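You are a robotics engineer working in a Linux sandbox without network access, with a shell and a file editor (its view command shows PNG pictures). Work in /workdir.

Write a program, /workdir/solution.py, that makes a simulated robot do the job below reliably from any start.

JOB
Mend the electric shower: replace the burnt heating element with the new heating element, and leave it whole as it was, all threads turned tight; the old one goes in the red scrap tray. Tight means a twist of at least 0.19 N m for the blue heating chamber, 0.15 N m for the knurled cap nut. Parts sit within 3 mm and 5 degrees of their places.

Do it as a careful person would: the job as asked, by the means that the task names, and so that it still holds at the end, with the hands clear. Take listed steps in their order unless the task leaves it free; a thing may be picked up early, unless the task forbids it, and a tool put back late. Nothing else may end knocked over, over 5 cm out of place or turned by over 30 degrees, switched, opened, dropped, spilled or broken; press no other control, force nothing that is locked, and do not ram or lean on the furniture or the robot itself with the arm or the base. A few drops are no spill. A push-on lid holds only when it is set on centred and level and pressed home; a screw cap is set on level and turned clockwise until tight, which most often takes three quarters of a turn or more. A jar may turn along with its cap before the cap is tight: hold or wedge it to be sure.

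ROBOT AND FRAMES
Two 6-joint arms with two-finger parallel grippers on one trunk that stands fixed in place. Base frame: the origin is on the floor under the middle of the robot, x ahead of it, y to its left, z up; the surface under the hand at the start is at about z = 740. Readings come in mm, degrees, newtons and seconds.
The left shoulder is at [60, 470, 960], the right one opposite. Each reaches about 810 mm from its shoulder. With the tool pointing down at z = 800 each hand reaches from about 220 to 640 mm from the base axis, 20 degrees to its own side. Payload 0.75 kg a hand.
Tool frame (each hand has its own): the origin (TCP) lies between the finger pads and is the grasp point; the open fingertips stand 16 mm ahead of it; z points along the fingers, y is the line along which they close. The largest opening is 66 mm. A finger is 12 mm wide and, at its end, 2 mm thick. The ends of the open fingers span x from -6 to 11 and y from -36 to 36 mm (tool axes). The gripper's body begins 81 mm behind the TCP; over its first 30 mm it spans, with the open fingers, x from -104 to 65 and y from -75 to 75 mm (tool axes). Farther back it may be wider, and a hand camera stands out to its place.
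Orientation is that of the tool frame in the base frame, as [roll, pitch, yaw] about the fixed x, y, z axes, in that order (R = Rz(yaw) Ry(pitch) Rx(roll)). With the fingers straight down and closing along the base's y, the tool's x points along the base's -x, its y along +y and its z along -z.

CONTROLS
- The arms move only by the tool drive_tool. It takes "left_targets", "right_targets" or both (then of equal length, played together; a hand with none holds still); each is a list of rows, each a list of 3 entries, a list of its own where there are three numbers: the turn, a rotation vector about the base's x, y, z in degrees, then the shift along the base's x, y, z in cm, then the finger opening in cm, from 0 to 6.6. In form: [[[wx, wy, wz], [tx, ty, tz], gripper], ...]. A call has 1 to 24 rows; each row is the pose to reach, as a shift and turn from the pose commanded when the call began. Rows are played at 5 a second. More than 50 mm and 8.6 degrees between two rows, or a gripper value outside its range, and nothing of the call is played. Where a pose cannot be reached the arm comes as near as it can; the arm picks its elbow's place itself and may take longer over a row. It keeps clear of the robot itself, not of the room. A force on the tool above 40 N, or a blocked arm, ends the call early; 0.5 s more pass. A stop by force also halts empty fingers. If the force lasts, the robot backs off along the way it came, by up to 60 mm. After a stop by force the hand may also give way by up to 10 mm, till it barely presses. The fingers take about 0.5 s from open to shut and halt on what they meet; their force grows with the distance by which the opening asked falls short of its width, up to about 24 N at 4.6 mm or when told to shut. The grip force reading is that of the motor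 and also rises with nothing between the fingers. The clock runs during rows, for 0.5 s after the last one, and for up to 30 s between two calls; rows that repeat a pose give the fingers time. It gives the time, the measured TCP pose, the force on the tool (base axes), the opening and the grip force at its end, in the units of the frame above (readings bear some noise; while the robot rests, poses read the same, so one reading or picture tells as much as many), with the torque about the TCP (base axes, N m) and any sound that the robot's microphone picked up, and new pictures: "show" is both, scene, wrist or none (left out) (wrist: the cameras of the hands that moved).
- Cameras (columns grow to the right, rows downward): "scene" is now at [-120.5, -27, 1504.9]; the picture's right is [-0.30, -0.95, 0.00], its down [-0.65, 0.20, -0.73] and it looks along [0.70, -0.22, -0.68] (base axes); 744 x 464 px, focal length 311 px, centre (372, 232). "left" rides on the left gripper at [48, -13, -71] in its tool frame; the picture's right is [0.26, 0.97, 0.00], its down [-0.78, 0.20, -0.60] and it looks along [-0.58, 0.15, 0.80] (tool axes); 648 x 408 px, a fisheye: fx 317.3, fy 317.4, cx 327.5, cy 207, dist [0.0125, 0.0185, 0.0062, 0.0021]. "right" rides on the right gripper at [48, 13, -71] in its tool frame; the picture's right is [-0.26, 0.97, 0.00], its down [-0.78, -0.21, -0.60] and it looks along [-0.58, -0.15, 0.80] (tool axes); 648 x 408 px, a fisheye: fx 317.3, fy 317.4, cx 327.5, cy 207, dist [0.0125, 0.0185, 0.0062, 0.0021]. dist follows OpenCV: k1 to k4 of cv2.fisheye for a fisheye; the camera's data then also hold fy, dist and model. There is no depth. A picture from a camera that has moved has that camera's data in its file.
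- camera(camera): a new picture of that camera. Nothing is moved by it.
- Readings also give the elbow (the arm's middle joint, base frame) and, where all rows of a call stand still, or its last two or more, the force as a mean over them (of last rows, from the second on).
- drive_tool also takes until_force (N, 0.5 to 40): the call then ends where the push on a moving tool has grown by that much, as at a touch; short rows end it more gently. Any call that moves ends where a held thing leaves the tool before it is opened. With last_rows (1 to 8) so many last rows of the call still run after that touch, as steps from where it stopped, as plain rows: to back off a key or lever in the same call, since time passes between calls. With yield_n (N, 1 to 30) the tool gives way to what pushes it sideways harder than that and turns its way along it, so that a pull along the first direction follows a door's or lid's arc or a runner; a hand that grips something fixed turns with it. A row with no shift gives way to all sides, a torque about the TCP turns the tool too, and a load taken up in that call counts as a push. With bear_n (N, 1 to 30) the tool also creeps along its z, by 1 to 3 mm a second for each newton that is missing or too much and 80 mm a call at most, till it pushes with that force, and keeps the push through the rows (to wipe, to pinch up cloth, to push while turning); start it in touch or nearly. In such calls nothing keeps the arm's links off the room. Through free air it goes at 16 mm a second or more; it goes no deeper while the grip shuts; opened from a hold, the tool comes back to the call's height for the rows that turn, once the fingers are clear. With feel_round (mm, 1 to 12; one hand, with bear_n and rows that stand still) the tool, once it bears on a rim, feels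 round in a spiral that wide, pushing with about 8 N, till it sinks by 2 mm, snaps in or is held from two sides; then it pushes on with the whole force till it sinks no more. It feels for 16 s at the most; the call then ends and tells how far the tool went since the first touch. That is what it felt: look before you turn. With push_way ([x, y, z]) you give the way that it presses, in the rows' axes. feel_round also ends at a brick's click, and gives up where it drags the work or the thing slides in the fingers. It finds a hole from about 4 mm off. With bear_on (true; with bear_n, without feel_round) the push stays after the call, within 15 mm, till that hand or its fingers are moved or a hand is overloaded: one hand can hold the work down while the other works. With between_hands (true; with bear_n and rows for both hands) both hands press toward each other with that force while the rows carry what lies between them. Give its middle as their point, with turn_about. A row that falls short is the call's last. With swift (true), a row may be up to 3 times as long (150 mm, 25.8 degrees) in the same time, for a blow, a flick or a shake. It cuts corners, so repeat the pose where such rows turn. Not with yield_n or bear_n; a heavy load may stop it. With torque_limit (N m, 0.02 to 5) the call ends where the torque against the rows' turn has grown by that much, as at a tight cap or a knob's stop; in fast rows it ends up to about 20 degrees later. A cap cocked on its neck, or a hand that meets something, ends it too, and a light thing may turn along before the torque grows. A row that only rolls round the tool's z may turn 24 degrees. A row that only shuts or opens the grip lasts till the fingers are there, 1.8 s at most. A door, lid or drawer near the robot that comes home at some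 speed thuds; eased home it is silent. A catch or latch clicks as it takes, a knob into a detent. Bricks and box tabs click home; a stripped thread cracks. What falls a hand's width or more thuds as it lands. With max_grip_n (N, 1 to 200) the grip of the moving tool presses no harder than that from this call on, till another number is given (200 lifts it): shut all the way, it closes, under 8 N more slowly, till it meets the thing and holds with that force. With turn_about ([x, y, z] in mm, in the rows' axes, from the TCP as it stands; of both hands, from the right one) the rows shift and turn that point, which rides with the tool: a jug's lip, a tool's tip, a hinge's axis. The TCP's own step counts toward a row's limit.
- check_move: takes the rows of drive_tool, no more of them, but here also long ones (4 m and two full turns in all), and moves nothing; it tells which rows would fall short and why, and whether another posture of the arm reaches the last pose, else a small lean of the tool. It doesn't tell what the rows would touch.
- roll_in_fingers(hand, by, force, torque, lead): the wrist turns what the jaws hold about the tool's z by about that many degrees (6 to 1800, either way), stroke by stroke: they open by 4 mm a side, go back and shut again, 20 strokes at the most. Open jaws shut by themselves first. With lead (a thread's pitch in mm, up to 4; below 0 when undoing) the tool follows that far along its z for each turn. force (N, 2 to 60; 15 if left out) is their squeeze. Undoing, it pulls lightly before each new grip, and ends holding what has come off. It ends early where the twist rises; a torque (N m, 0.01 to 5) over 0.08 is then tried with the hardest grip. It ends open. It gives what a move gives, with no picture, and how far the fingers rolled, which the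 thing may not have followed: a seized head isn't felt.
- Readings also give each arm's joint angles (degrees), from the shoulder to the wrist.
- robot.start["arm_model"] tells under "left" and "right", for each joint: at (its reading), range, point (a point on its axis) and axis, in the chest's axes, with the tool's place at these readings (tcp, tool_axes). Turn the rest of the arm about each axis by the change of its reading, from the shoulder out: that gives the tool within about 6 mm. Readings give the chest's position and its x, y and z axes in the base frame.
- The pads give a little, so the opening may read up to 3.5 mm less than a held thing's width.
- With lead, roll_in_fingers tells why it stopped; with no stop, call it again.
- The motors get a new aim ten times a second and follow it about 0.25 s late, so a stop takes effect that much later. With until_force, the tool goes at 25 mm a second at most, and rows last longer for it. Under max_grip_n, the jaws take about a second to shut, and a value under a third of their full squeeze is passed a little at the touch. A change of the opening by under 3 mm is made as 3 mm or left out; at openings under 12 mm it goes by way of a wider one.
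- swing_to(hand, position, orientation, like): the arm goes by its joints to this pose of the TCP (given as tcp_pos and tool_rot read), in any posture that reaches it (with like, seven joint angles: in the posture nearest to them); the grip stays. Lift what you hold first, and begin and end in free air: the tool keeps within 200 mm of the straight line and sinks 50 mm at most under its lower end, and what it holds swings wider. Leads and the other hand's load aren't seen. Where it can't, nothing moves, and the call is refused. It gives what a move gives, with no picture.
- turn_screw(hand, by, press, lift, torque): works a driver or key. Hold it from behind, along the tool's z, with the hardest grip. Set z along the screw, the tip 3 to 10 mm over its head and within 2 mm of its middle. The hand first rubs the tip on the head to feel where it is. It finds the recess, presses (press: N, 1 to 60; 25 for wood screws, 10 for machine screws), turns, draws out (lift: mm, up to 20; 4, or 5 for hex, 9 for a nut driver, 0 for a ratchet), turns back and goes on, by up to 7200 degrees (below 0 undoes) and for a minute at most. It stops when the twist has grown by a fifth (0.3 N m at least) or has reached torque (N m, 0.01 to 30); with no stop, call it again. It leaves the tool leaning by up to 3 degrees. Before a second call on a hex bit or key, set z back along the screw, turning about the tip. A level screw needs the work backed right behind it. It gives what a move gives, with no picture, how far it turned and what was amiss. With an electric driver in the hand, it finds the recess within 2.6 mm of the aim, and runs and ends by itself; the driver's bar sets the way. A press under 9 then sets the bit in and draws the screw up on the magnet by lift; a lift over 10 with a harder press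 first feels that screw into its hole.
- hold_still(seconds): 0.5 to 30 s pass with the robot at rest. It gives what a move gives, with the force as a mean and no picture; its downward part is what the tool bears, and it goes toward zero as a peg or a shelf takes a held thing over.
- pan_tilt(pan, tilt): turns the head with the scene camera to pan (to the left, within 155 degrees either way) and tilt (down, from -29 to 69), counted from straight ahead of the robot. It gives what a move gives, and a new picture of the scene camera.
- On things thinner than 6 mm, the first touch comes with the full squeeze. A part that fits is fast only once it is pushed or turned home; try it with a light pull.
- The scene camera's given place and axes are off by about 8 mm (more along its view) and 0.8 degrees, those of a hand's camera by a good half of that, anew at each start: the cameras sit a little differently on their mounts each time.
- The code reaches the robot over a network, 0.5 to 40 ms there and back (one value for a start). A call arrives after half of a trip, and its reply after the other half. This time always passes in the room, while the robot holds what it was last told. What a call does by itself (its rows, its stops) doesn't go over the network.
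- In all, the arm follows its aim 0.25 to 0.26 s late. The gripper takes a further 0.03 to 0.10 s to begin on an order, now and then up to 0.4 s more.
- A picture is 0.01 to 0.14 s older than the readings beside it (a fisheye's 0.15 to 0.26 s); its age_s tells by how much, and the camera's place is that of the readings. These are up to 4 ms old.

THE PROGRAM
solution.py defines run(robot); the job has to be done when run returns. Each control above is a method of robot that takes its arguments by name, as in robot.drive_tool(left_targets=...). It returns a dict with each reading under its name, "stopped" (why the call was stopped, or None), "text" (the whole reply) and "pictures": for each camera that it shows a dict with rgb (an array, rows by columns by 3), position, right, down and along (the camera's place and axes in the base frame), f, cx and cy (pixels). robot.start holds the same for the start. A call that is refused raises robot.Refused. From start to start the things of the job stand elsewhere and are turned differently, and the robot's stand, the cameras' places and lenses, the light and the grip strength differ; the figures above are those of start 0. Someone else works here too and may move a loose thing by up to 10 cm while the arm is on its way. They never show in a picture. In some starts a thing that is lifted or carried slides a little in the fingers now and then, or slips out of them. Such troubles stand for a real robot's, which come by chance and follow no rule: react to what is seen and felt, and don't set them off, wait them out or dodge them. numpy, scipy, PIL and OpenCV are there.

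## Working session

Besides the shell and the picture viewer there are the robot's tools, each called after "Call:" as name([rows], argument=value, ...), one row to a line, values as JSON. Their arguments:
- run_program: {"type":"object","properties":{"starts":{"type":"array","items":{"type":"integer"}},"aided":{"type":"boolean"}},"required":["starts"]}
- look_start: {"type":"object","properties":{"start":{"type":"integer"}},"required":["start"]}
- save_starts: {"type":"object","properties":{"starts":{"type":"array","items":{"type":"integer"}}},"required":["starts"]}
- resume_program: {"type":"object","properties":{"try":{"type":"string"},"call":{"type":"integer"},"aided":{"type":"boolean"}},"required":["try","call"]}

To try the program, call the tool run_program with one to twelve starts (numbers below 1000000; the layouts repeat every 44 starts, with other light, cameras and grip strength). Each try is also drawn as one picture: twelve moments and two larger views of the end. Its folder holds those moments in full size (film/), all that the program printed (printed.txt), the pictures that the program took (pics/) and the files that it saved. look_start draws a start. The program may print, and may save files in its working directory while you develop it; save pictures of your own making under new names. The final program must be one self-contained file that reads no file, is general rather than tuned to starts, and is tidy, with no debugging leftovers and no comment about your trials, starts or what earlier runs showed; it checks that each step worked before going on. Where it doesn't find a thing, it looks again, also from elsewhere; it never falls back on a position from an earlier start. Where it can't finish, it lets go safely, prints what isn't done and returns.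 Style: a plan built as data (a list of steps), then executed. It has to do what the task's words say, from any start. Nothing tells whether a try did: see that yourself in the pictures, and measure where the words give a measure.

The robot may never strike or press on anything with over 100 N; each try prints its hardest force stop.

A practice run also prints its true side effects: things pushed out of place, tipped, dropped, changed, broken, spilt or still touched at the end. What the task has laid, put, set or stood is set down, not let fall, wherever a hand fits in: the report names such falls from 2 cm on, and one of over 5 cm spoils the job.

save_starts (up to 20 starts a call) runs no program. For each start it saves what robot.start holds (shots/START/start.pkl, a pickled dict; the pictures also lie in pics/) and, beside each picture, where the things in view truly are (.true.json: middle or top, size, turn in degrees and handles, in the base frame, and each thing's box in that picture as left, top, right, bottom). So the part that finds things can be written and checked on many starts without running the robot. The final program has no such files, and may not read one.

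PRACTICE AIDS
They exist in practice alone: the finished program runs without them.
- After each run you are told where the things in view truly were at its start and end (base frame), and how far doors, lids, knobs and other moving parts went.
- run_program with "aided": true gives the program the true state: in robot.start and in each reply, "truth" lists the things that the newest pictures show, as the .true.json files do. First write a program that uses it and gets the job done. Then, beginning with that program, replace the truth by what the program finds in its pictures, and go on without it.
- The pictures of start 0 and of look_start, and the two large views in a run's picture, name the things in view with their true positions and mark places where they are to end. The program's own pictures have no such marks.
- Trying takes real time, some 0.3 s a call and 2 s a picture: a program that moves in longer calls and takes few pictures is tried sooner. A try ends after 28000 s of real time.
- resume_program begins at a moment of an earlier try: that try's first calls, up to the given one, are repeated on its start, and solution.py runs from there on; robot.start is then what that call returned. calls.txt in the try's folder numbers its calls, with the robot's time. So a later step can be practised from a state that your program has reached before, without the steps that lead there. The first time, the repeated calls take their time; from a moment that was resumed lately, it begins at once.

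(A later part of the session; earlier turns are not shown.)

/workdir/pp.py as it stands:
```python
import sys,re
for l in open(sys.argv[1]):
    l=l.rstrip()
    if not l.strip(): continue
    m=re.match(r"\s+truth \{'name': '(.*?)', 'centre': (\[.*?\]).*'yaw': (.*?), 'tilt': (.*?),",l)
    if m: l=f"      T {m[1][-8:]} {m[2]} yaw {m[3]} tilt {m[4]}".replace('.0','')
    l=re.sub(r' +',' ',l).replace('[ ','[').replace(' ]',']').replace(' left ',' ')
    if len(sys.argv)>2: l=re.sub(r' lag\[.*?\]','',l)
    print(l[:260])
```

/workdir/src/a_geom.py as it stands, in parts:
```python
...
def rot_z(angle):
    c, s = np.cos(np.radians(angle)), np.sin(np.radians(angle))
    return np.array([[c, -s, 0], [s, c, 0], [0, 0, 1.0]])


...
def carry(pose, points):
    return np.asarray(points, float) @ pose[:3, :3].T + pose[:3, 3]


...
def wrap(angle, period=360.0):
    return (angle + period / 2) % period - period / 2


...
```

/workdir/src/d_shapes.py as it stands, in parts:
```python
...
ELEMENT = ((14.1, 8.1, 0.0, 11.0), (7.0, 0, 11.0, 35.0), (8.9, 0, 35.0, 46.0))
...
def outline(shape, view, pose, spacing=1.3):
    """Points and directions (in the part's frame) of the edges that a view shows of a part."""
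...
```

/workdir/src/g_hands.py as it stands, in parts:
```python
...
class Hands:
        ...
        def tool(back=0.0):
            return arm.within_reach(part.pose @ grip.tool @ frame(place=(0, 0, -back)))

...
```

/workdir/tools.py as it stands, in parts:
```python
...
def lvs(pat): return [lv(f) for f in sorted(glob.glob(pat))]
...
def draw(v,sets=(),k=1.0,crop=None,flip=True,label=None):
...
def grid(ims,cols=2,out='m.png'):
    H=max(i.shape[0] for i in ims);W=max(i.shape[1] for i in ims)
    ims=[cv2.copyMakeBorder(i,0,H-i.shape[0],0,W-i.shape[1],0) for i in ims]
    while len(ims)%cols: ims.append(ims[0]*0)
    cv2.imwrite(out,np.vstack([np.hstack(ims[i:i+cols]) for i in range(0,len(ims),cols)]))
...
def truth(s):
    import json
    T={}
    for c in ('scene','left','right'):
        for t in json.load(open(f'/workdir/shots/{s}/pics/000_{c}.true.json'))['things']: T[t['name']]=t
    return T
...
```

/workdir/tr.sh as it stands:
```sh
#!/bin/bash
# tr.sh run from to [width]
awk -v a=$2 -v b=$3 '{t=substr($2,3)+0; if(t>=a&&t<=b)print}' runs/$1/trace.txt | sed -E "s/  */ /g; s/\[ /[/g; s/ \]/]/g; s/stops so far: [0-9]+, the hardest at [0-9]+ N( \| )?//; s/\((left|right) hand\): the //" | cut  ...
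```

```bash
cd /workdir && cat > lg.sh <<'E'
#!/bin/bash
f=runs/$1/log.txt; [ -f $f ] || f=runs/$1/printed.txt
grep -v "NOTE.*the hardest at [0-9]* N$" $f | python3 pp.py /dev/stdin | sed -n "/=== ${2:-0} /,/=== ${3:-99} /p" | grep -v '^ \[v' | cut -c1-${4:-210}
E
chmod +x lg.sh; ./lg.sh 018_start6 0 3; ./lg.sh 018_start17 0 3 | grep -v "^ T"
```

```text
=== 0 find the shower: call 0 t=None cpu=0
shower [(0.6, array([279.31, 267.72]), 0.71), (0.41, array([500.37, 95.07]), 0.12), (0.55, array([491.91, 421.31]), 0.1)]
tray 0.87 [426. 106.] 85.0
done: find the shower
=== 1 measure the shower: call 3 t=4.4 cpu=2
cal [-0. 0.09 -0.08 -1.84 0.57 0.35 1.78 2.32 -4.56 0.14 0.19 -0.02 3.79 11.31 -0.33] 0.7728366974932518
shower at p[269.14 264.79 845.] z[0. 0. 1.] yaw-14.3 shift [-10.17 -2.93 0.]
tray 0.87 [414. 102.] 85.0
done: measure the shower
=== 2 stand the new element ready: call 31 t=None cpu=4
tray 0.87 [414. 102.] 85.0
patches [(array([288., 52.]), 0.86, array([0.13, 0.21, 0.23], dtype=float32)), (array([540., 218.]), 1.19, array([0.25, 0.35, 0.39], dtype=float32)), (array([458., 322.]), 1.23, array([0.25, 0.35, 0.39], dtype=
 sight new element [0.69, 0.45, 0.72, 0.43] p[294.19 63.5 747.07] z[-0.72 -0.69 0.02] yaw-46.3
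 choose new element 47.2 ('left', 25, 'p[276.5 46.56 754.99] z[-0. 0. -1.] yaw-136.3', 36.0)
 sight new element [0.71, 0.69, 0.69] p[292.94 64.12 749.06] z[-0.71 -0.71 0.02] yaw-45.2
 gripped t=59.0 p[274.71 47.97 755.84] tilt[-0.27 0.24] F[0.6 -0.3 -1.3] T[-0.05 -0.05 -0.02] w16.4
 T grey spray plate [269.0, 262.0, 840.0] yaw -45.0 tilt 0
 T new heating element [274.0, 46.0, 749.0] yaw -46.0 tilt 89
 T knurled cap nut [269.0, 262.0, 868.0] yaw -45.0 tilt 0
 T red scrap tray [402.0, 97.0, 752.0] yaw -3.0 tilt 0
 sight new element [0.64] p[314.3 655.66 778.35] z[0.13 0.99 0.] yaw172.6
 hold changed by [-0.26 -0.13 0.26 -0.01 -1.22 0.84]
 set down [318.3 679.54 756.26] t=77.7 p[317.66 680.22 754.39] tilt[0.33 1.42] F[-3.9 -2.2 17.5] T[-0.51 0.1 -0.06] w16.4
 T new heating element [321.0, 675.0, 749.0] yaw 174.0 tilt 88
 T blue heating chamber [269.0, 262.0, 828.0] yaw -45.0 tilt 0
 choose new element 9.0 ('left', 0, 'p[319.75 700.46 756.97] z[-0.08 -0.7 -0.71] yaw83.7', 38.0)
 sight new element [0.71, 0.46, 0.49] p[315.36 658.41 747.74] z[0.1 0.99 0.02] yaw174.2
 gripped t=90.8 p[320.18 703.56 756.4] tilt[-4.05 -40.63] F[-1.5 -0.2 2.8] T[-0.01 0.03 0.01] w16.6
 T new heating element [321.0, 675.0, 749.0] yaw 172.0 tilt 89
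 NOTE 98.9 heard: thud | stops so far: 1, the hardest at 50 N | stopped in row 3 (left hand): the force on the tool passed its limit at 50 N (the readings are from after the stop); the commanded pose is now the
trouble (stand the new element ready): the arm was stopped in row 3 (left hand): the force on the tool passed its limit at 50 N (the readings are from after the stop); the commanded pose is now the measured one
 NOTE 100.9 stops so far: 2, the hardest at 50 N | stopped in row 4 (left hand): the force on the tool passed its limit at 45 N (the readings are from after the stop); the commanded pose is now the measured one
 while setting down: the arm was stopped in row 4 (left hand): the force on the tool passed its limit at 45 N (the readings are from after the stop); the commanded pose is now the measured one
trouble (stand the new element ready): the new element slipped from the fingers
tray 0.86 [408. 96.] 90.0
patches [(array([358., 396.]), 0.6, array([0.23, 0.31, 0.33], dtype=float32)), (array([356., 396.]), 0.61, array([0.23, 0.31, 0.33], dtype=float32)), (array([360., 394.]), 0.62, array([0.23, 0.31, 0.33], dtype=
 sight new element [0.24, 0.14, 0.18, 0.15] p[344.21 369.6 748.17] z[0.27 0.96 0.02] yaw164.2
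 sight new element [0.27, 0.28, 0.24, 0.23] p[350.13 415.77 755.88] z[-0.17 -0.98 -0.11] yaw79.9
 sight new element [0.27, 0.13, 0.27, 0.28] p[349.14 416.12 755.61] z[-0.14 -0.98 -0.11] yaw81.7
 sight new element [0.05, 0.04, 0.02, 0.05] p[224.95 553.54 755.18] z[0.47 -0.87 -0.11] yaw118.2
 sight new element [0.63, 0.64, 0.5, 0.33] p[335.37 335.06 749.1] z[0.21 0.98 0.02] yaw168.0
 choose new element 51.4 ('left', 25, 'p[344.96 368.56 760.97] z[-0.25 -0.21 -0.94] yaw-98.9', 36.0)
 sight new element [0.67, 0.59, 0.54] p[334.58 335.26 749.11] z[0.22 0.98 0.02] yaw167.4
 gripped t=156.3 p[345.51 368.35 758.52] tilt[-14.66 -12.19] F[-0.2 -0.5 -1.6] T[0.01 -0.08 -0.03] w16.6
 T new heating element [341.0, 353.0, 749.0] yaw 165.0 tilt 90
 T red scrap tray [394.0, 91.0, 752.0] yaw 0.0 tilt 0
 sight new element [0.65] p[454.4 224.92 780.77] z[0.25 0.97 0.01] yaw165.6
 hold changed by [1.2 -0.25 -2.49 -1.63 0.82 1.29]
 set down [465.69 257.73 757.43] t=165.4 p[465.73 257.56 757.96] tilt[-13.02 -12.31] F[-2.7 2.8 10.8] T[0.03 0.17 -0.07] w16.6
 T new heating element [461.0, 241.0, 749.0] yaw 168.0 tilt 90
 choose new element 12.4 ('left', 0, 'p[466.61 267.26 756.97] z[-0.15 -0.69 -0.71] yaw78.0', 38.0)
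 sight new element [0.71, 0.44, 0.5] p[457.84 222.24 748.4] z[0.2 0.98 0.03] yaw168.2
 gripped t=182.6 p[468.01 265.69 758.33] tilt[-8.76 -39.86] F[-1.9 -0.7 -0.1] T[0.04 -0.06 0.08] w16.6
 T new heating element [462.0, 240.0, 749.0] yaw 165.0 tilt 89
 sight new element [0.71] p[444.93 227.94 772.12] z[-0. -0.02 1.] yaw1.6
 hold changed by [1.05 0.33 0.33 0.79 -0.3 -0.94]
 set down [444.34 236.84 784.33] t=194.9 p[446.88 237.24 784.4] tilt[-0.14 -39.56] F[-5.5 3.8 10.3] T[0.01 0.28 -0.09] w16.4
 T new heating element [446.0, 224.0, 763.0] yaw 0.0 tilt 1
done: stand the new element ready
=== 3 take off the cap nut: call 130 t=198.0 cpu=16
=== 0 find the shower: call 0 t=None cpu=0
shower [(0.9, array([380.12, 16.79]), 0.7), (0.38, array([306.17, 708.07]), 0.21), (0.31, array([554.66, 381.17]), 0.19)]
tray 0.84 [368. -242.] 90.0
done: find the shower
=== 1 measure the shower: call 4 t=7.7 cpu=2
cal [0. -0.01 0.14 2.09 -1.18 -1.15 1.13 1.09 -5.16 -0.15 -0.33 0.07 -5.35 -9.35 -1.25] 0.9191222659336057
shower at p[373.18 -10.63 845.] z[0. 0. 1.] yaw-1.1 shift [-6.95 -27.42 0.]
tray 0.84 [360. -270.] 85.0
done: measure the shower
=== 2 stand the new element ready: call 30 t=None cpu=4
tray 0.84 [348. -268.] 85.0
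patches [(array([306., -136.]), 0.72, array([0.13, 0.21, 0.24], dtype=float32)), (array([582., -180.]), 1.19, array([0.23, 0.32, 0.36], dtype=float32)), (array([520., 210.]), 1.21, array([0.19, 0.29, 0.33], dty
 sight new element [0.79, 0.48, 0.43, 0.59] p[310.98 -126.45 748.8] z[-0.92 -0.38 0.02] yaw-67.5
 choose new element 89.0 ('right', 45, 'p[287.78 -136.06 758.16] z[-0.24 -0.1 -0.97] yaw22.5', 36.0)
 sight new element [0.84, 0.85, 0.8] p[311.49 -120.67 747.18] z[-0.93 -0.36 0.03] yaw-69.0
 sight new element [0.81, 0.62, 0.81] p[312.6 -121.1 747.8] z[-0.93 -0.35 0.03] yaw-69.3
 gripped t=87.8 right p[287.07 -130.05 760.73] tilt[-14.59 -5.33] F[1. -0.2 0.] T[0. 0.01 0.] w16.3
 sight new element [0.21] p[297.98 100.79 784.55] z[0.09 0.99 0.05] yaw174.7
 sight new element [0.25, 0.27, 0.24, 0.29] p[297.57 96.9 788.35] z[0.13 0.99 -0.07] yaw172.7
 set down [300.48 124.02 757.53] t=104.6 right p[303.67 139.65 787.39] tilt[3.45 18.81] F[-0.3 3.1 25.] T[-0.05 0.28 -0.1] w17.2
trouble (stand the new element ready): the new element did not come to rest
 NOTE 108.3 stops so far: 1 | stopped in row 16 (right hand): the arm was blocked; the commanded pose is now the measured one
 NOTE 109.0 stops so far: 1
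 while setting down: the right arm was stopped in row 16 (right hand): the arm was blocked; the commanded pose is now the measured one
 NOTE 113.2 stops so far: 1
 NOTE 114.1 stops so far: 1
tray 0.84 [360. -270.] 85.0
patches [(array([582., -180.]), 1.2, array([0.23, 0.32, 0.36], dtype=float32)), (array([520., 210.]), 1.21, array([0.19, 0.29, 0.33], dtype=float32)), (array([538., 60.]), 1.23, array([0.23, 0.32, 0.36], dtype=
 NOTE 118.2 stops so far: 1
 NOTE 119.1 stops so far: 1
 NOTE 119.8 stops so far: 1
 sight new element [0.31, 0.41, 0.33, 0.33] p[567.08 -204.43 746.71] z[-0.11 0.99 0.02] yaw-173.4
 NOTE 125.2 stops so far: 1
 NOTE 126.1 stops so far: 1
 NOTE 129.2 stops so far: 1
 NOTE 130.0 stops so far: 1
 sight new element [0.34, 0.33, 0.32, 0.39] p[509.39 220.38 748.52] z[0.13 -0.99 0.02] yaw7.7
 NOTE 132.7 stops so far: 1
 NOTE 133.4 stops so far: 1
 sight new element [0.2, 0.28, 0.32, 0.33] p[548.79 44.41 748.88] z[0.29 0.96 0.02] yaw162.9
 NOTE 137.6 stops so far: 1
 NOTE 138.5 stops so far: 1
 NOTE 139.2 stops so far: 1
 sight new element [0.42, 0.34, 0.39, 0.34] p[435.33 2.99 739.42] z[-0. 0. 1.] yaw49.3
 NOTE 143.3 stops so far: 1
 NOTE 144.0 stops so far: 1
 sight new element [0.21, 0.21, 0.24, 0.18] p[442.21 -47.09 755.57] z[0.08 0.99 -0.11] yaw-95.0
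 NOTE 148.9 stops so far: 1
 NOTE 149.9 stops so far: 1
 NOTE 150.6 stops so far: 1
 sight new element [0.43, 0.38, 0.37, 0.34] p[434.28 55.58 739.3] z[0. -0. 1.] yaw-0.8
 choose new element 18.1 ('left', 0, 'p[433.84 53.74 782.99] z[-0.09 -0.33 -0.94] yaw74.2', 37)
 NOTE 155.7 stops so far: 1
 NOTE 156.4 stops so far: 1
 sight new element [0.31, 0.34, 0.3] p[434.28 54.71 739.03] z[-0. -0. 1.] yaw2.1
trouble (stand the new element ready): the new element is not where it was
 NOTE 157.4 stops so far: 1
 NOTE 158.7 stops so far: 1
 NOTE 162.7 stops so far: 1
 NOTE 163.6 stops so far: 1
 NOTE 167.2 stops so far: 1
 NOTE 167.9 stops so far: 1
 NOTE 168.7 stops so far: 1
 sight new element [0.1] p[456.87 -167.57 778.01] z[1. 0.03 0.02] yaw91.5
 sight new element [0.14, 0.07, 0.09, 0.15] p[460.01 -168.72 777.54] z[1. -0. 0.01] yaw89.9
 NOTE 170.0 stops so far: 1
 NOTE 172.1 stops so far: 1
 NOTE 173.4 stops so far: 1
 set down [484.05 -167.95 757.53] t=173.4 right p[484.37 -168.82 759.22] tilt[15.65 -0.35] F[-10. -8.8 15.3] T[0.31 0.31 0.31] w64.9
 NOTE 174.1 stops so far: 1
 NOTE 175.5 stops so far: 1
 choose new element 81.3 ('right', 45, 'p[477.68 -168.87 757.86] z[0.5 0. -0.87] yaw180.0', 36.0)
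 NOTE 193.9 stops so far: 1
 NOTE 194.7 stops so far: 1
 sight new element [0.24, 0.21, 0.21] p[470.71 -194.76 747.13] z[1. -0.04 0.02] yaw87.7
trouble (stand the new element ready): the new element is not where it was
 NOTE 195.7 stops so far: 1
 NOTE 197.0 stops so far: 1
 NOTE 200.3 stops so far: 1
 NOTE 201.2 stops so far: 1
tray 0.84 [360. -270.] 85.0
patches [(array([542., -208.]), 0.65, array([0.16, 0.25, 0.28], dtype=float32)), (array([560., -74.]), 1.27, array([0.15, 0.22, 0.21], dtype=float32)), (array([656., -190.]), 1.28, array([0.31, 0.41, 0.46], dty
 NOTE 205.5 stops so far: 1
 NOTE 206.2 stops so far: 1
 sight new element [0.73, 0.73, 0.54, 0.37] p[541.07 -196.75 746.92] z[-0.96 -0.27 0.01] yaw-74.5
 choose new element 101.3 ('right', 45, 'p[513.26 -204.45 756.07] z[0.25 0.07 -0.97] yaw-164.5', 36.0)
 NOTE 232.8 stops so far: 1
 NOTE 233.5 stops so far: 1
 sight new element [0.79, 0.58, 0.78] p[542.59 -199.26 746.43] z[-0.96 -0.27 0.03] yaw-74.5
 NOTE 234.8 stops so far: 1
 NOTE 235.5 stops so far: 1
 sight new element [0.76, 0.47, 0.73] p[544.44 -200.09 746.09] z[-0.96 -0.26 0.03] yaw-74.6
 NOTE 236.5 stops so far: 1
 NOTE 237.6 stops so far: 1
 NOTE 239.1 stops so far: 1
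 NOTE 240.1 stops so far: 1
 gripped t=240.1 right p[516.08 -204.67 758.65] tilt[14.66 4.01] F[0. 0. 0.6] T[0.03 -0.02 0.04] w16.3
 NOTE 241.6 stops so far: 1
 NOTE 248.2 stops so far: 1
 NOTE 249.1 stops so far: 1
 NOTE 249.8 stops so far: 1
 sight new element [0.56] p[317.73 136.14 775.85] z[-0.79 -0.61 0.06] yaw-52.5
 hold changed by [-0.35 -1.43 1.04 -0.48 1.98 -1.82]
 NOTE 250.8 stops so far: 1
 NOTE 252.7 stops so far: 1
 NOTE 254.2 stops so far: 1
 NOTE 255.9 stops so far: 1
 set down [294.14 117.6 758.42] t=255.9 right p[296.06 122.03 759.06] tilt[14.83 10.78] F[-1.9 -2.9 8.4] T[-0.12 0.17 -0.01] w16.2
 NOTE 256.6 stops so far: 1
 NOTE 257.5 stops so far: 1
 NOTE 258.9 stops so far: 1
 choose new element 37.7 ('left', 25, 'p[300.7 123.56 756.] z[0. 0. -1.] yaw-144.5', 36.0)
 NOTE 264.3 stops so far: 1
 NOTE 265.2 stops so far: 1
 NOTE 266.1 stops so far: 1
 NOTE 269.8 stops so far: 1
 NOTE 270.6 stops so far: 1
 sight new element [0.74, 0.75, 0.5] p[315.31 136.85 748.48] z[-0.84 -0.54 0.01] yaw-57.1
 NOTE 271.6 stops so far: 1
 NOTE 272.7 stops so far: 1
 NOTE 274.6 stops so far: 1
 NOTE 275.4 stops so far: 2, the hardest at 40 N | stopped in row 2 (left hand): the force on the tool passed its limit at 40 N (the readings are from after the stop); the commanded pose is now the measured one
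 gripped t=275.4 p[294.59 124.66 755.92] tilt[0.06 0.04] F[-1.4 1.9 2.3] T[-0.04 0.02 0.] w16.3 stopped in row 2 (left hand): the force on the tool passed i
 sight new element [0.57] p[355.73 122.04 777.35] z[0.8 0.59 0.01] yaw126.4
 hold changed by [-0.44 0.5 -0.14 0.15 -0.96 -0.8]
 set down [372.91 139.25 755.87] t=288.3 p[373.88 139.08 755.63] tilt[1.11 0.31] F[-4.4 4.9 10.6] T[0.08 0.23 -0.03] w16.3
 choose new element 14.8 ('left', 0, 'p[390.4 150.26 757.32] z[-0.53 -0.38 -0.75] yaw35.5', 38.0)
 sight new element [0.83, 0.5, 0.5] p[353.56 126.83 747.85] z[0.82 0.57 0.03] yaw125.1
 gripped t=299.8 p[391.16 151.16 757.25] tilt[-30.82 -22.03] F[1.3 -1.8 -0.4] T[0.01 0.01 -0.03] w16.7
 sight new element [0.79] p[372.8 138.51 767.69] z[-0.02 -0. 1.] yaw1.0
 hold changed by [0.1 -0.06 0.24 1.41 0.16 0.14]
 set down [371.95 146.45 785.04] t=318.4 p[374.41 146.27 785.1] tilt[-1.48 -42.34] F[-5.8 5.1 13.4] T[0.07 0.03 -0.03] w16.5
done: stand the new element ready
=== 3 take off the cap nut: call 173 t=321.3 cpu=77
```

View /workdir/runs/018_start6/film.png

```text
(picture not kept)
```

```bash
cd /workdir && ./lg.sh 018_start2 6 12 | cut -c1-170 | head -90
```

```text
=== 6 see how the burnt element sits: call 167 t=289.7 cpu=7
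 sight burnt element [0.84, 0.84, 0.83, 0.84] p[478.29 202.53 787.77] z[-0. -0. 1.] yaw91.2
 sight burnt element [0.76, 0.75, 0.78, 0.74] p[478.33 202.83 787.38] z[-0. -0. 1.] yaw90.0
done: see how the burnt element sits
=== 7 put the burnt element in the scrap tray: call 175 t=None cpu=8
 choose burnt element 14.8 ('left', 0, 'p[479.94 202.72 831.52] z[0.26 0. -0.97] yaw-179.4', 37)
 sight burnt element [0.72, 0.74, 0.72] p[479. 202.66 787.31] z[-0. -0. 1.] yaw91.0
 gripped t=309.3 p[480.8 202.48 829.78] tilt[14.57 0.28] F[-1. 0.1 0.2] T[-0.11 0.08 0.06] w16.4
 NOTE 311.0 heard: pop
 tray check 0.0 0.7902097902097902
 sight burnt element [0.68] p[393.35 -72.35 770.3] z[0.02 -0.02 1.] yaw9.9
 hold changed by [-0.17 0.38 0.1 0.75 0.73 0.31]
 set down [393.92 -75.68 786.52] t=321.1 p[393.62 -77.73 786.74] tilt[3.79 -15.16] F[0.3 1.7 6.] T[0.17 0.15 -0.03] w16.4
 T burnt heating element [386.0, -81.0, 767.0] yaw -170.0 tilt 1
 sight burnt element [0.77, 0.76, 0.75, 0.61] p[395.23 -76.78 743.76] z[0. 0. 1.] yaw11.1
tray 0.65 [400. -66.] 25.000000000000004
done: put the burnt element in the scrap tray
=== 8 plug in the new element: call 197 t=None cpu=9
 choose new element 2.9 ('left', 0, 'p[480.51 351.02 783.] z[0. 0. -1.] yaw90.0', 37)
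 sight new element [0.84, 0.83, 0.82] p[480.56 353.65 740.38] z[0. 0.01 1.] yaw6.3
 gripped t=339.0 p[480.37 352.27 782.04] tilt[-0.08 0.21] F[-0.3 0.1 0.] T[0.01 -0.02 0.05] w16.4
 T new heating element [479.0, 346.0, 763.0] yaw 6.0 tilt 0
 T burnt heating element [388.0, -82.0, 767.0] yaw -170.0 tilt 0
 sight new element [0.75] p[475.77 202.38 828.75] z[0.01 0.01 1.] yaw90.3
 hold changed by [-0.39 -0.14 -0.58 0.36 0.45 0.35]
 over [479.15 202.85 829.08] t=351.6 p[479.72 202.83 844.96] tilt[0.33 1.03] F[1.3 0. -1.4] T[-0.07 -0.02 0.] w16.4
 T new heating element [476.0, 195.0, 826.0] yaw 90.0 tilt 1
 on 829.1 t=353.1 p[481.98 204.49 838.5] tilt[0.53 0.15] F[-0.7 1.7 14.4] T[0.12 0.23 -0.01] w16.4
 T new heating element [477.0, 197.0, 820.0] yaw 90.0 tilt 4
 sight new element [0.72] p[474.88 203.15 806.4] z[0.05 -0.01 1.] yaw90.2
 hold changed by [0.3 -0.3 -0.27 -0.3 2.85 0.67]
 over [479.45 203.16 828.83] t=359.2 p[479.08 202.7 840.74] tilt[3.29 0.32] F[-0.8 1.8 0.5] T[0.09 0.06 -0.01] w16.4
 T new heating element [475.0, 195.0, 822.0] yaw 90.0 tilt 1
 on 828.8 t=360.6 p[480.75 201.79 836.74] tilt[3.44 -0.12] F[-2.6 1.7 7.9] T[0.15 0.2 -0.01] w16.4
 T new heating element [477.0, 194.0, 818.0] yaw 90.0 tilt 2
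 NOTE 362.8 the tool went since the first touch: [1.0, 0.1, -6.0] | stopped in row 3 (left hand): it sank and bears again, or is held from two sides; the commanded pose i
 felt t=362.8 p[481.88 202.19 830.72] tilt[3.56 -0.29] F[-2.2 1. 5.6] T[0.02 0.02 -0.02] w16.4 stopped in row 3 (left hand): it sank and bears again, or is
 T new heating element [477.0, 194.0, 812.0] yaw 90.0 tilt 5
 NOTE 364.2 heard: snap
 pressed t=364.9 p[479.62 202.62 829.34] tilt[3.19 -0.] F[-2.6 1.8 22.7] T[0.08 -0.05 0.03] w16.4
 T new heating element [475.0, 195.0, 811.0] yaw 90.0 tilt 1
 sight new element [0.82] p[477.79 202.68 789.02] z[-0.01 -0.01 1.] yaw90.6
 seated? [-0.22 -0.02 1.02 0.39 -0.35 -0.05]
done: plug in the new element
=== 9 screw on the heating chamber: call 230 t=None cpu=10
 choose heating chamber 1.3 ('left', 0, 'p[481.16 443.75 788.] z[0. 0. -1.] yaw175.0', 66.0)
 sight heating chamber [0.81] p[479.48 442.42 740.06] z[-0. 0. 1.] yaw40.0
 gripped t=377.8 p[479.44 442.75 787.62] tilt[0.4 0.65] F[0.8 -0.6 -1.] T[0. 0.06 -0.06] w54.8
 T new heating element [475.0, 195.0, 811.0] yaw 90.0 tilt 0
 sight heating chamber [0.79] p[475.2 202.76 841.] z[-0.01 -0. 1.] yaw170.7
 hold changed by [-0.47 -0.24 0.06 -0.24 -0.62 -0.]
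 over [477.92 201.76 835.61] t=394.9 p[478.26 201.69 848.24] tilt[0.28 -0.11] F[-0.4 0.6 1.5] T[0.03 0.08 0.01] w54.8
 T blue heating chamber [474.0, 195.0, 840.0] yaw 2.0 tilt 1
 on 841.6 t=397.6 p[479.38 201.58 841.98] tilt[0.41 -0.28] F[-9.8 7. 12.4] T[0.1 -0.12 0.03] w54.4
 T blue heating chamber [475.0, 195.0, 834.0] yaw 2.0 tilt 0
 stroke to -159.3 t=401.8 p[479.81 202.3 839.25] tilt[0.35 -0.07] F[-5.1 4.8 6.5] T[-0.05 0.22 0.03] w54.4
 T blue heating chamber [475.0, 195.0, 831.0] yaw 42.0 tilt 0
 pulled 0.6 t=403.1 p[479.33 202.48 839.83] tilt[0.14 -0.03] F[6.6 -5. -22.8] T[-0.02 -0.24 0.06] w54.4
 T blue heating chamber [475.0, 195.0, 831.0] yaw 41.0 tilt 0
 stroke to -159.3 t=414.2 p[477.73 202.32 835.23] tilt[-0.1 0.21] F[0.4 -0.5 0.] T[-0.15 -0.19 0.09] w54.0
 T blue heating chamber [475.0, 195.0, 829.0] yaw 84.0 tilt 0
 stroke to 87.7 t=422.9 p[477.61 201.33 837.17] tilt[-0.36 0.21] F[-0.7 1.2 4.5] T[-0.11 -0.06 -0.31] w53.6 stopped in row 7 (left hand): the torque grew by the amount
 T blue heating chamber [475.0, 195.0, 828.0] yaw 12.0 tilt 0
 tighten 87.7 t=423.6 p[477.61 201.33 837.17] tilt[-0.36 0.21] F[-0.6 0.8 1.7] T[-0.09 -0.13 0.11] w53.6
 tighten 86.8 t=424.3 p[477.55 201.38 837.25] tilt[-0.38 0.2] F[-1.2 1.3 1.] T[-0.03 -0.23 0.32] w53.6
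 T blue heating chamber [475.0, 195.0, 828.0] yaw 11.0 tilt 0
 tighten 84.3 t=425.0 p[477.53 201.46 837.23] tilt[-0.44 0.13] F[-1.1 0.9 0.] T[-0.01 -0.23 0.37] w53.6
 T blue heating chamber [475.0, 195.0, 828.0] yaw 9.0 tilt 0
 turned 714.6461289912934
 sight heating chamber [0.83] p[478.13 201.8 788.38] z[-0. -0. 1.] yaw-0.0
 seated? [0.12 -0.9 0.38 0.02 -0.14 -0.]
done: screw on the heating chamber
=== 10 set on the spray plate: call 272 t=None cpu=10
 choose spray plate 11.8 ('left', 0, 'p[606.62 407.69 781.] z[0. 0. -1.] yaw165.0', 62)
 sight spray plate p[607.72 407.1 739.22] z[0. 0. 1.] yaw-0.2
 gripped t=439.8 p[608.34 407.12 780.46] tilt[0.31 0.02] F[-0.5 -0.3 0.6] T[0.01 -0.07 0.] w41.6
 T grey spray plate [610.0, 397.0, 759.0] yaw -91.0 tilt 0
 sight spray plate p[482.21 204.92 880.9] z[-0. -0.01 1.] yaw0.9
 hold changed by [-2.1 -0.15 -0.48 -0.04 0.02 -0.]
 over [476.57 203.22 861.75] t=451.0 p[477.13 203.18 892.37] tilt[0.58 0.01] F[2.3 -1.4 -1.9] T[0. 0.05 0.] w41.6
 T grey spray plate [476.0, 195.0, 870.0] yaw -90.0 tilt 0
 on 861.8 t=457.6 p[477.29 202.61 861.46] tilt[0.75 -0.23] F[-2.8 1.8 10.2] T[0.11 -0.07 0.06] w41.6
 T grey spray plate [476.0, 194.0, 840.0] yaw -90.0 tilt 0
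 sight spray plate p[478.83 202.12 821.15] z[0. 0. 1.] yaw0.6
 seated? [0.82 -0.58 0.15 -0.06 0.01 -0.09]
done: set on the spray plate
=== 11 screw on the cap nut: call 298 t=None cpu=10
 choose cap nut 17.0 ('left', 0, 'p[408.03 354.63 759.5] z[0. 0. -1.] yaw170.0', 54)
 sight cap nut [0.96] p[407.79 354.32 740.49] z[0. 0. 1.] yaw20.0
 gripped t=472.7 p[407.39 354.08 761.03] tilt[0.21 -0.12] F[-0.6 0.7 -0.4] T[-0.02 -0.05 0.02] w34.8
```

```bash
cd /workdir && cat > t2.py <<'E'
from tools import *
for s in range(44):
    T=truth(s); p=T.get('grey spray plate'); 
    if p is None: print(s,'no plate'); continue
    c=np.array(p['centre'][:2]); R=rot_z(p['yaw']+90)[:2,:2]
    f=lambda n:((np.array(T[n]['centre'][:2])-c)@R).round().astype(int).tolist()+[int(wrap(T[n]['yaw']-p['yaw']-90))] if n in T else None
    print(s,c.astype(int),int(p['yaw']),'el',f('new heating element'),'tray',f('red scrap tray'),'leaf',f('leaflet'),T.get('leaflet',{}).get('size'))
print(T.keys())
E
python3 t2.py
```

```text
0 [425  45] -90 el [-128, -259, 53] tray [-8, -155, 44] leaf [191, -2, -93] [420.0, 193.0, 265.0]
1 [425  45] -90 el [-155, -23, -171] tray [-71, -198, -36] leaf None None
2 [475 195] -90 el [-66, -115, -47] tray [-84, -273, -67] leaf None None
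3 [475  95] -90 el [-96, -122, -177] tray [7, -163, -105] leaf None None
4 [425 145] -90 el [-111, -9, 166] tray [-69, -161, 148] leaf None None
5 [425  45] -90 el [-111, 15, -102] tray [-54, -223, -37] leaf [179, -117, -88] [420.0, 193.0, 265.0]
6 [269 262] -45 el [-149, -158, -91] tray [-23, -211, -48] leaf [253, -40, -98] [420.0, 193.0, 265.0]
7 [425  95] -90 el [-26, -100, -67] tray [-107, -259, -75] leaf None None
8 [475  95] -90 el [-84, -105, -145] tray [-4, -217, 164] leaf None None
9 [425  45] -90 el [134, -103, 16] tray [-57, -251, -64] leaf [288, -84, -86] [420.0, 193.0, 265.0]
10 [425  45] -90 el [-144, -145, -26] tray [66, -140, -88] leaf None None
11 [425  45] -90 el [-147, -56, 101] tray [-63, -186, -18] leaf [242, 22, -75] [420.0, 193.0, 265.0]
12 [475  95] -90 el [-159, -227, -36] tray [-22, -199, 27] leaf None None
13 [375  -5] -90 el [-113, 50, -21] tray [-59, -168, -156] leaf [229, 3, -82] [420.0, 193.0, 265.0]
14 [475  95] -90 el [6, -135, -152] tray [-80, -305, 102] leaf None None
15 [425 145] -90 el [-89, -145, -16] tray [20, -293, -91] leaf [235, 48, -108] [420.0, 193.0, 265.0]
16 [425  45] -90 el [-108, -44, -168] tray [-39, -165, 93] leaf [188, 71, -93] [420.0, 193.0, 265.0]
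17 [375  -5] -90 el [-81, -124, -66] tray [-22, -257, -1] leaf [245, 35, -81] [420.0, 193.0, 265.0]
18 [475 145] -90 el [-100, -173, -51] tray [72, -281, -81] leaf [274, 59, -88] [420.0, 193.0, 265.0]
19 [425  45] -90 el [-18, -313, 46] tray [-8, -177, 93] leaf [217, 88, -97] [420.0, 193.0, 265.0]
20 [425  45] -90 el [-158, -153, 150] tray [-53, -190, 24] leaf [251, 71, -93] [420.0, 193.0, 265.0]
21 [475  95] -90 el [-98, -289, 12] tray [-2, -176, -52] leaf None None
22 [425  95] -90 el [-39, -154, 34] tray [-59, -297, -173] leaf [211, 90, -94] [420.0, 193.0, 265.0]
23 [475  95] -90 el [-123, -167, 114] tray [18, -157, -105] leaf [233, -52, -83] [420.0, 193.0, 265.0]
24 [475  95] -90 el [-105, -99, 95] tray [4, -196, 117] leaf [250, -31, -102] [420.0, 193.0, 265.0]
25 [425 145] -90 el [11, -132, 174] tray [-56, -281, -61] leaf [192, 20, -95] [420.0, 193.0, 265.0]
26 [425  45] -90 el [-134, -119, -52] tray [8, -170, 5] leaf [219, 86, -103] [420.0, 193.0, 265.0]
27 [425  45] -90 el [-125, 40, -164] tray [-60, -182, -148] leaf None None
28 [525 145] -90 el [-155, -242, 77] tray [-41, -201, 136] leaf [178, 37, -90] [420.0, 193.0, 265.0]
29 [525 195] -90 el [-135, -54, 158] tray [8, -181, 105] leaf None None
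30 [425  45] -90 el [-90, -105, 91] tray [-8, -205, -91] leaf [222, -123, -85] [420.0, 193.0, 265.0]
31 [525 145] -90 el [-142, -86, -2] tray [-18, -187, 31] leaf None None
32 [425  45] -90 el [-127, -114, -152] tray [-53, -238, -146] leaf [191, -89, -95] [420.0, 193.0, 265.0]
33 [425  95] -90 el [-40, -105, 48] tray [-21, -240, 34] leaf [190, -132, -91] [420.0, 193.0, 265.0]
34 [475  95] -90 el [50, -193, -84] tray [-88, -182, 162] leaf [203, -58, -87] [420.0, 193.0, 265.0]
35 [525 145] -90 el [-122, -60, -84] tray [-10, -183, 23] leaf None None
36 [525 145] -90 el [-133, -46, -44] tray [-56, -165, 100] leaf None None
37 [425  45] -90 el [-129, -10, -48] tray [-35, -153, -76] leaf [253, 57, -102] [420.0, 193.0, 265.0]
38 [475 195] -90 el [-39, -128, -161] tray [-74, -230, -103] leaf [197, -21, -96] [420.0, 193.0, 265.0]
39 [375  -5] -90 el [-51, 152, -102] tray [22, -187, 131] leaf [247, -94, -82] [420.0, 193.0, 265.0]
40 [425  95] -90 el [-22, -167, 71] tray [-128, -45, -2] leaf [236, -80, -99] [420.0, 193.0, 265.0]
41 [425 145] -90 el [-64, -93, 94] tray [-81, -238, -25] leaf [206, -98, -97] [420.0, 193.0, 265.0]
42 [475 145] -90 el [-75, -96, 113] tray [47, -234, -109] leaf None None
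43 [475  95] -90 el [-38, -127, 48] tray [-20, -259, -49] leaf [227, 94, -88] [420.0, 193.0, 265.0]
dict_keys(['grey spray plate', 'new heating element', 'knurled cap nut', 'scrap', 'red scrap tray', 'notched timber block', 'red grommet', 'punched steel stud', 'leaflet'])
```

```bash
cd /workdir && ./tr.sh 018_start17 87 116 215; ./tr.sh 018_start17 272 277 260
```

```text
#49 t=87.8 r n2 p[287.07 -130.05 760.73] z[-0.25 -0.09 -0.96] j[52.2 38.6 94.4 9.5 60.8 -155.] lag[0.05 1.18 0.26 0.31 0.38 -0.32] F[1. -0.2 0.] T[0. 0.01 0.] w16.3 
#50 t=89.3 r n5 p[286.06 -130.94 775.43] z[-0.26 -0.1 -0.96] j[52.2 36.8 94.3 9.4 63. -154.9] lag[0.04 2.09 0.25 0.3 0.17 -0.47] F[0.4 0.5 -2.5] T[0.07 -0.03 -0.02] w16.3 
#51 t=95.9 r n24 p[304.41 97.01 912.88] z[0.02 0.22 -0.97] j[65.3 52.9 34.4 4.3 80.5 -30.2] lag[-0.06 0.63 0.55 -0.03 0.2 -0.12] F[-2.3 -5.3 -0.4] T[0. 0. 0.] w16.5 
#52 t=98.2 r n9 p[299.7 127.78 795.] z[0.04 0.28 -0.96] j[66.9 63.3 37.2 4.5 63.9 -18.1] lag[0.08 0.35 -1.52 -0.22 1.21 0.3] F[-0.4 -0.4 9.] T[-0.19 0.11 0.05] w16.5 
#53 t=99.1 r n2 p[299.91 127.79 794.89] z[0.04 0.29 -0.96] j[66.8 62.6 38.7 4.8 62.5 -18.4] lag[0.28 1.36 -0. 0.11 -0.17 0.01] F[1. 3.6 6.6] T[-0.01 0.12 0.] w16.5 
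#54 t=99.8 r n1 p[299.91 127.79 794.89] z[0.04 0.29 -0.96] j[66.8 62.6 38.7 4.8 62.5 -18.4] lag[0.17 2. -0.05 -0.15 0.3 0.18] F[1.3 3.8 5.8] T[0. 0.03 0.] w16.5 
#56 t=101.5 r n3 p[300.94 130.27 793.71] z[0.05 0.3 -0.95] j[66.9 62.7 38.8 4.6 61.4 -17.6] lag[0.36 -0.91 -0.02 0.22 -0.4 0.5] F[-1.8 -2.6 19.9] T[0.05 0.27 -0.01] w16.7 
#57 t=104.6 r n13 p[303.67 139.65 787.39] z[0.06 0.33 -0.94] j[66.9 64.8 36.3 4.8 59.9 -17.9] lag[0.42 -0.76 -1.85 0.01 0.07 0.79] F[-0.3 3.1 25.] T[-0.05 0.28 -0.1] w17.2 
#58 t=108.3 r n24 p[381.95 3.82 919.86] z[0.14 0.2 -0.97] j[55.9 36.8 62.9 -0.4 65.9 19.9] lag[0. 0. 0. 0. 0. 0.] F[-1.4 -3.7 -0.3] T[0. -0.01 0.02] w16.7 stops so far: 1 | stopped in row 16 arm was blocked; the com
#59 t=109.0 r n1 p[370.35 15.4 923.11] z[0.14 0.21 -0.97] j[57.4 37.1 61.9 -0.1 66.2 19.8] lag[1.53 1.42 -0.7 0.34 0.33 -0.14] F[-1. -1.3 -0.9] T[0.03 0. -0.03] w16.7 stops so far: 1
#60 t=113.2 r n18 p[307.96 -457.02 1095.46] z[0.04 0.02 -1.] j[2.2 -22.1 105.5 1. 94.4 0.6] lag[2.36 -1.39 -0.14 0.87 1.12 0.8] F[1.7 0.7 0.8] T[0. -0.06 0.] w16.7 stops so far: 1
#61 t=114.1 r n2 p[322.66 -469.25 1075.17] z[-0.01 0.01 -1.] j[-0.1 -17.8 105.7 0.3 92.8 0.2] lag[0.09 1.22 0.07 0.54 -0.04 0.39] F[-0.4 -0.3 1.] T[0.07 0.05 -0.02] w16.7 stops so far: 1
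#142 t=272.7 l n3 p[295.21 122.98 766.62] z[-0. 0. -1.] j[55.8 32.3 103.5 -1.9 45.4 89.4] lag[-0.19 0.4 -0.38 0.24 0.68 -0.29] F[-0.2 -1. 1.7] T[0.07 0.03 -0.02] w36.0 stops so far: 1
#143 t=274.6 l n7 p[295.12 123.94 756.08] z[0. -0. -1.] j[55.8 33.5 103.9 -2.2 43.5 90.3] lag[-0.14 -0.44 0.1 0.13 0.78 0.2] F[-2.8 3.5 18.4] T[0.32 0.42 0.01] w36.7 stops so far: 1
#144 t=275.4 l n2 p[294.59 124.66 755.92] z[0. 0. -1.] j[55.8 33.4 104.1 -2.2 43.5 90.3] lag[0. 0. 0. 0. 0. 0.] F[-1.4 1.9 2.3] T[-0.04 0.02 0.] w16.3 stopped in row 2 force on the tool passed its limit at 40 N (the readings are from after the stop); the comma
#145 t=277.0 l n5 p[295.68 122.83 777.84] z[0.01 -0.01 -1.] j[55.8 30.4 104.1 -2. 45.8 90.1] lag[-0.04 1.04 -0. 0.18 0.08 -0.22] F[0.7 -0.8 -2.6] T[-0.04 -0.04 0.] w16.2 
```

```bash
cd /workdir && ls runs/018_start17/*.pkl | head -30 | tr '\n' ' '; python3 - <<'E'
from tools import *
vs=lvs('runs/018_start17/v01[2-5]*.pkl')
ims=[]
for v in vs:
    if v.dist is None: continue
    sets=[]
    if v.hold is not None:
        P=v.tool@v.hold; sets=[carry(P,outline(ELEMENT,v,P)[0])]
    ims.append(draw(v,sets,k=1))
    print(v.file,[(t['name'],t.get('centre'),t.get('yaw'),t.get('tilt')) for t in v.truth if 'element' in t['name']])
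grid(ims[:4])
E
```

```text
runs/018_start17/state_00.pkl runs/018_start17/state_01.pkl runs/018_start17/state_02.pkl runs/018_start17/state_03.pkl runs/018_start17/state_04.pkl runs/018_start17/state_05.pkl runs/018_start17/v001_s00.pkl runs/018_start17/v002_s01.pkl runs/018_start17/v003_s01.pkl runs/018_start17/v004_s01.pkl runs/018_start17/v005_s01.pkl runs/018_start17/v006_s01.pkl runs/018_start17/v007_s01.pkl runs/018_start17/v008_s01.pkl runs/018_start17/v009_s01.pkl runs/018_start17/v010_s02.pkl runs/018_start17/v011_s02.pkl runs/018_start17/v012_s02.pkl runs/018_start17/v013_s02.pkl runs/018_start17/v014_s02.pkl runs/018_start17/v015_s02.pkl runs/018_start17/v016_s02.pkl runs/018_start17/v017_s02.pkl runs/018_start17/v018_s02.pkl runs/018_start17/v019_s02.pkl runs/018_start17/v020_s02.pkl runs/018_start17/v021_s02.pkl runs/018_start17/v022_s02.pkl runs/018_start17/v023_s02.pkl runs/018_start17/v024_s02.pkl runs/018_start17/v012_s02.pkl [('new heating element', [294.0, -129.0, 749.0], -66.0, 89)]
runs/018_start17/v013_s02.pkl [('new heating element', [294.0, -129.0, 749.0], -66.0, 89)]
runs/018_start17/v014_s02.pkl [('new heating element', [298.0, 129.0, 765.0], 166.0, 20)]
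```

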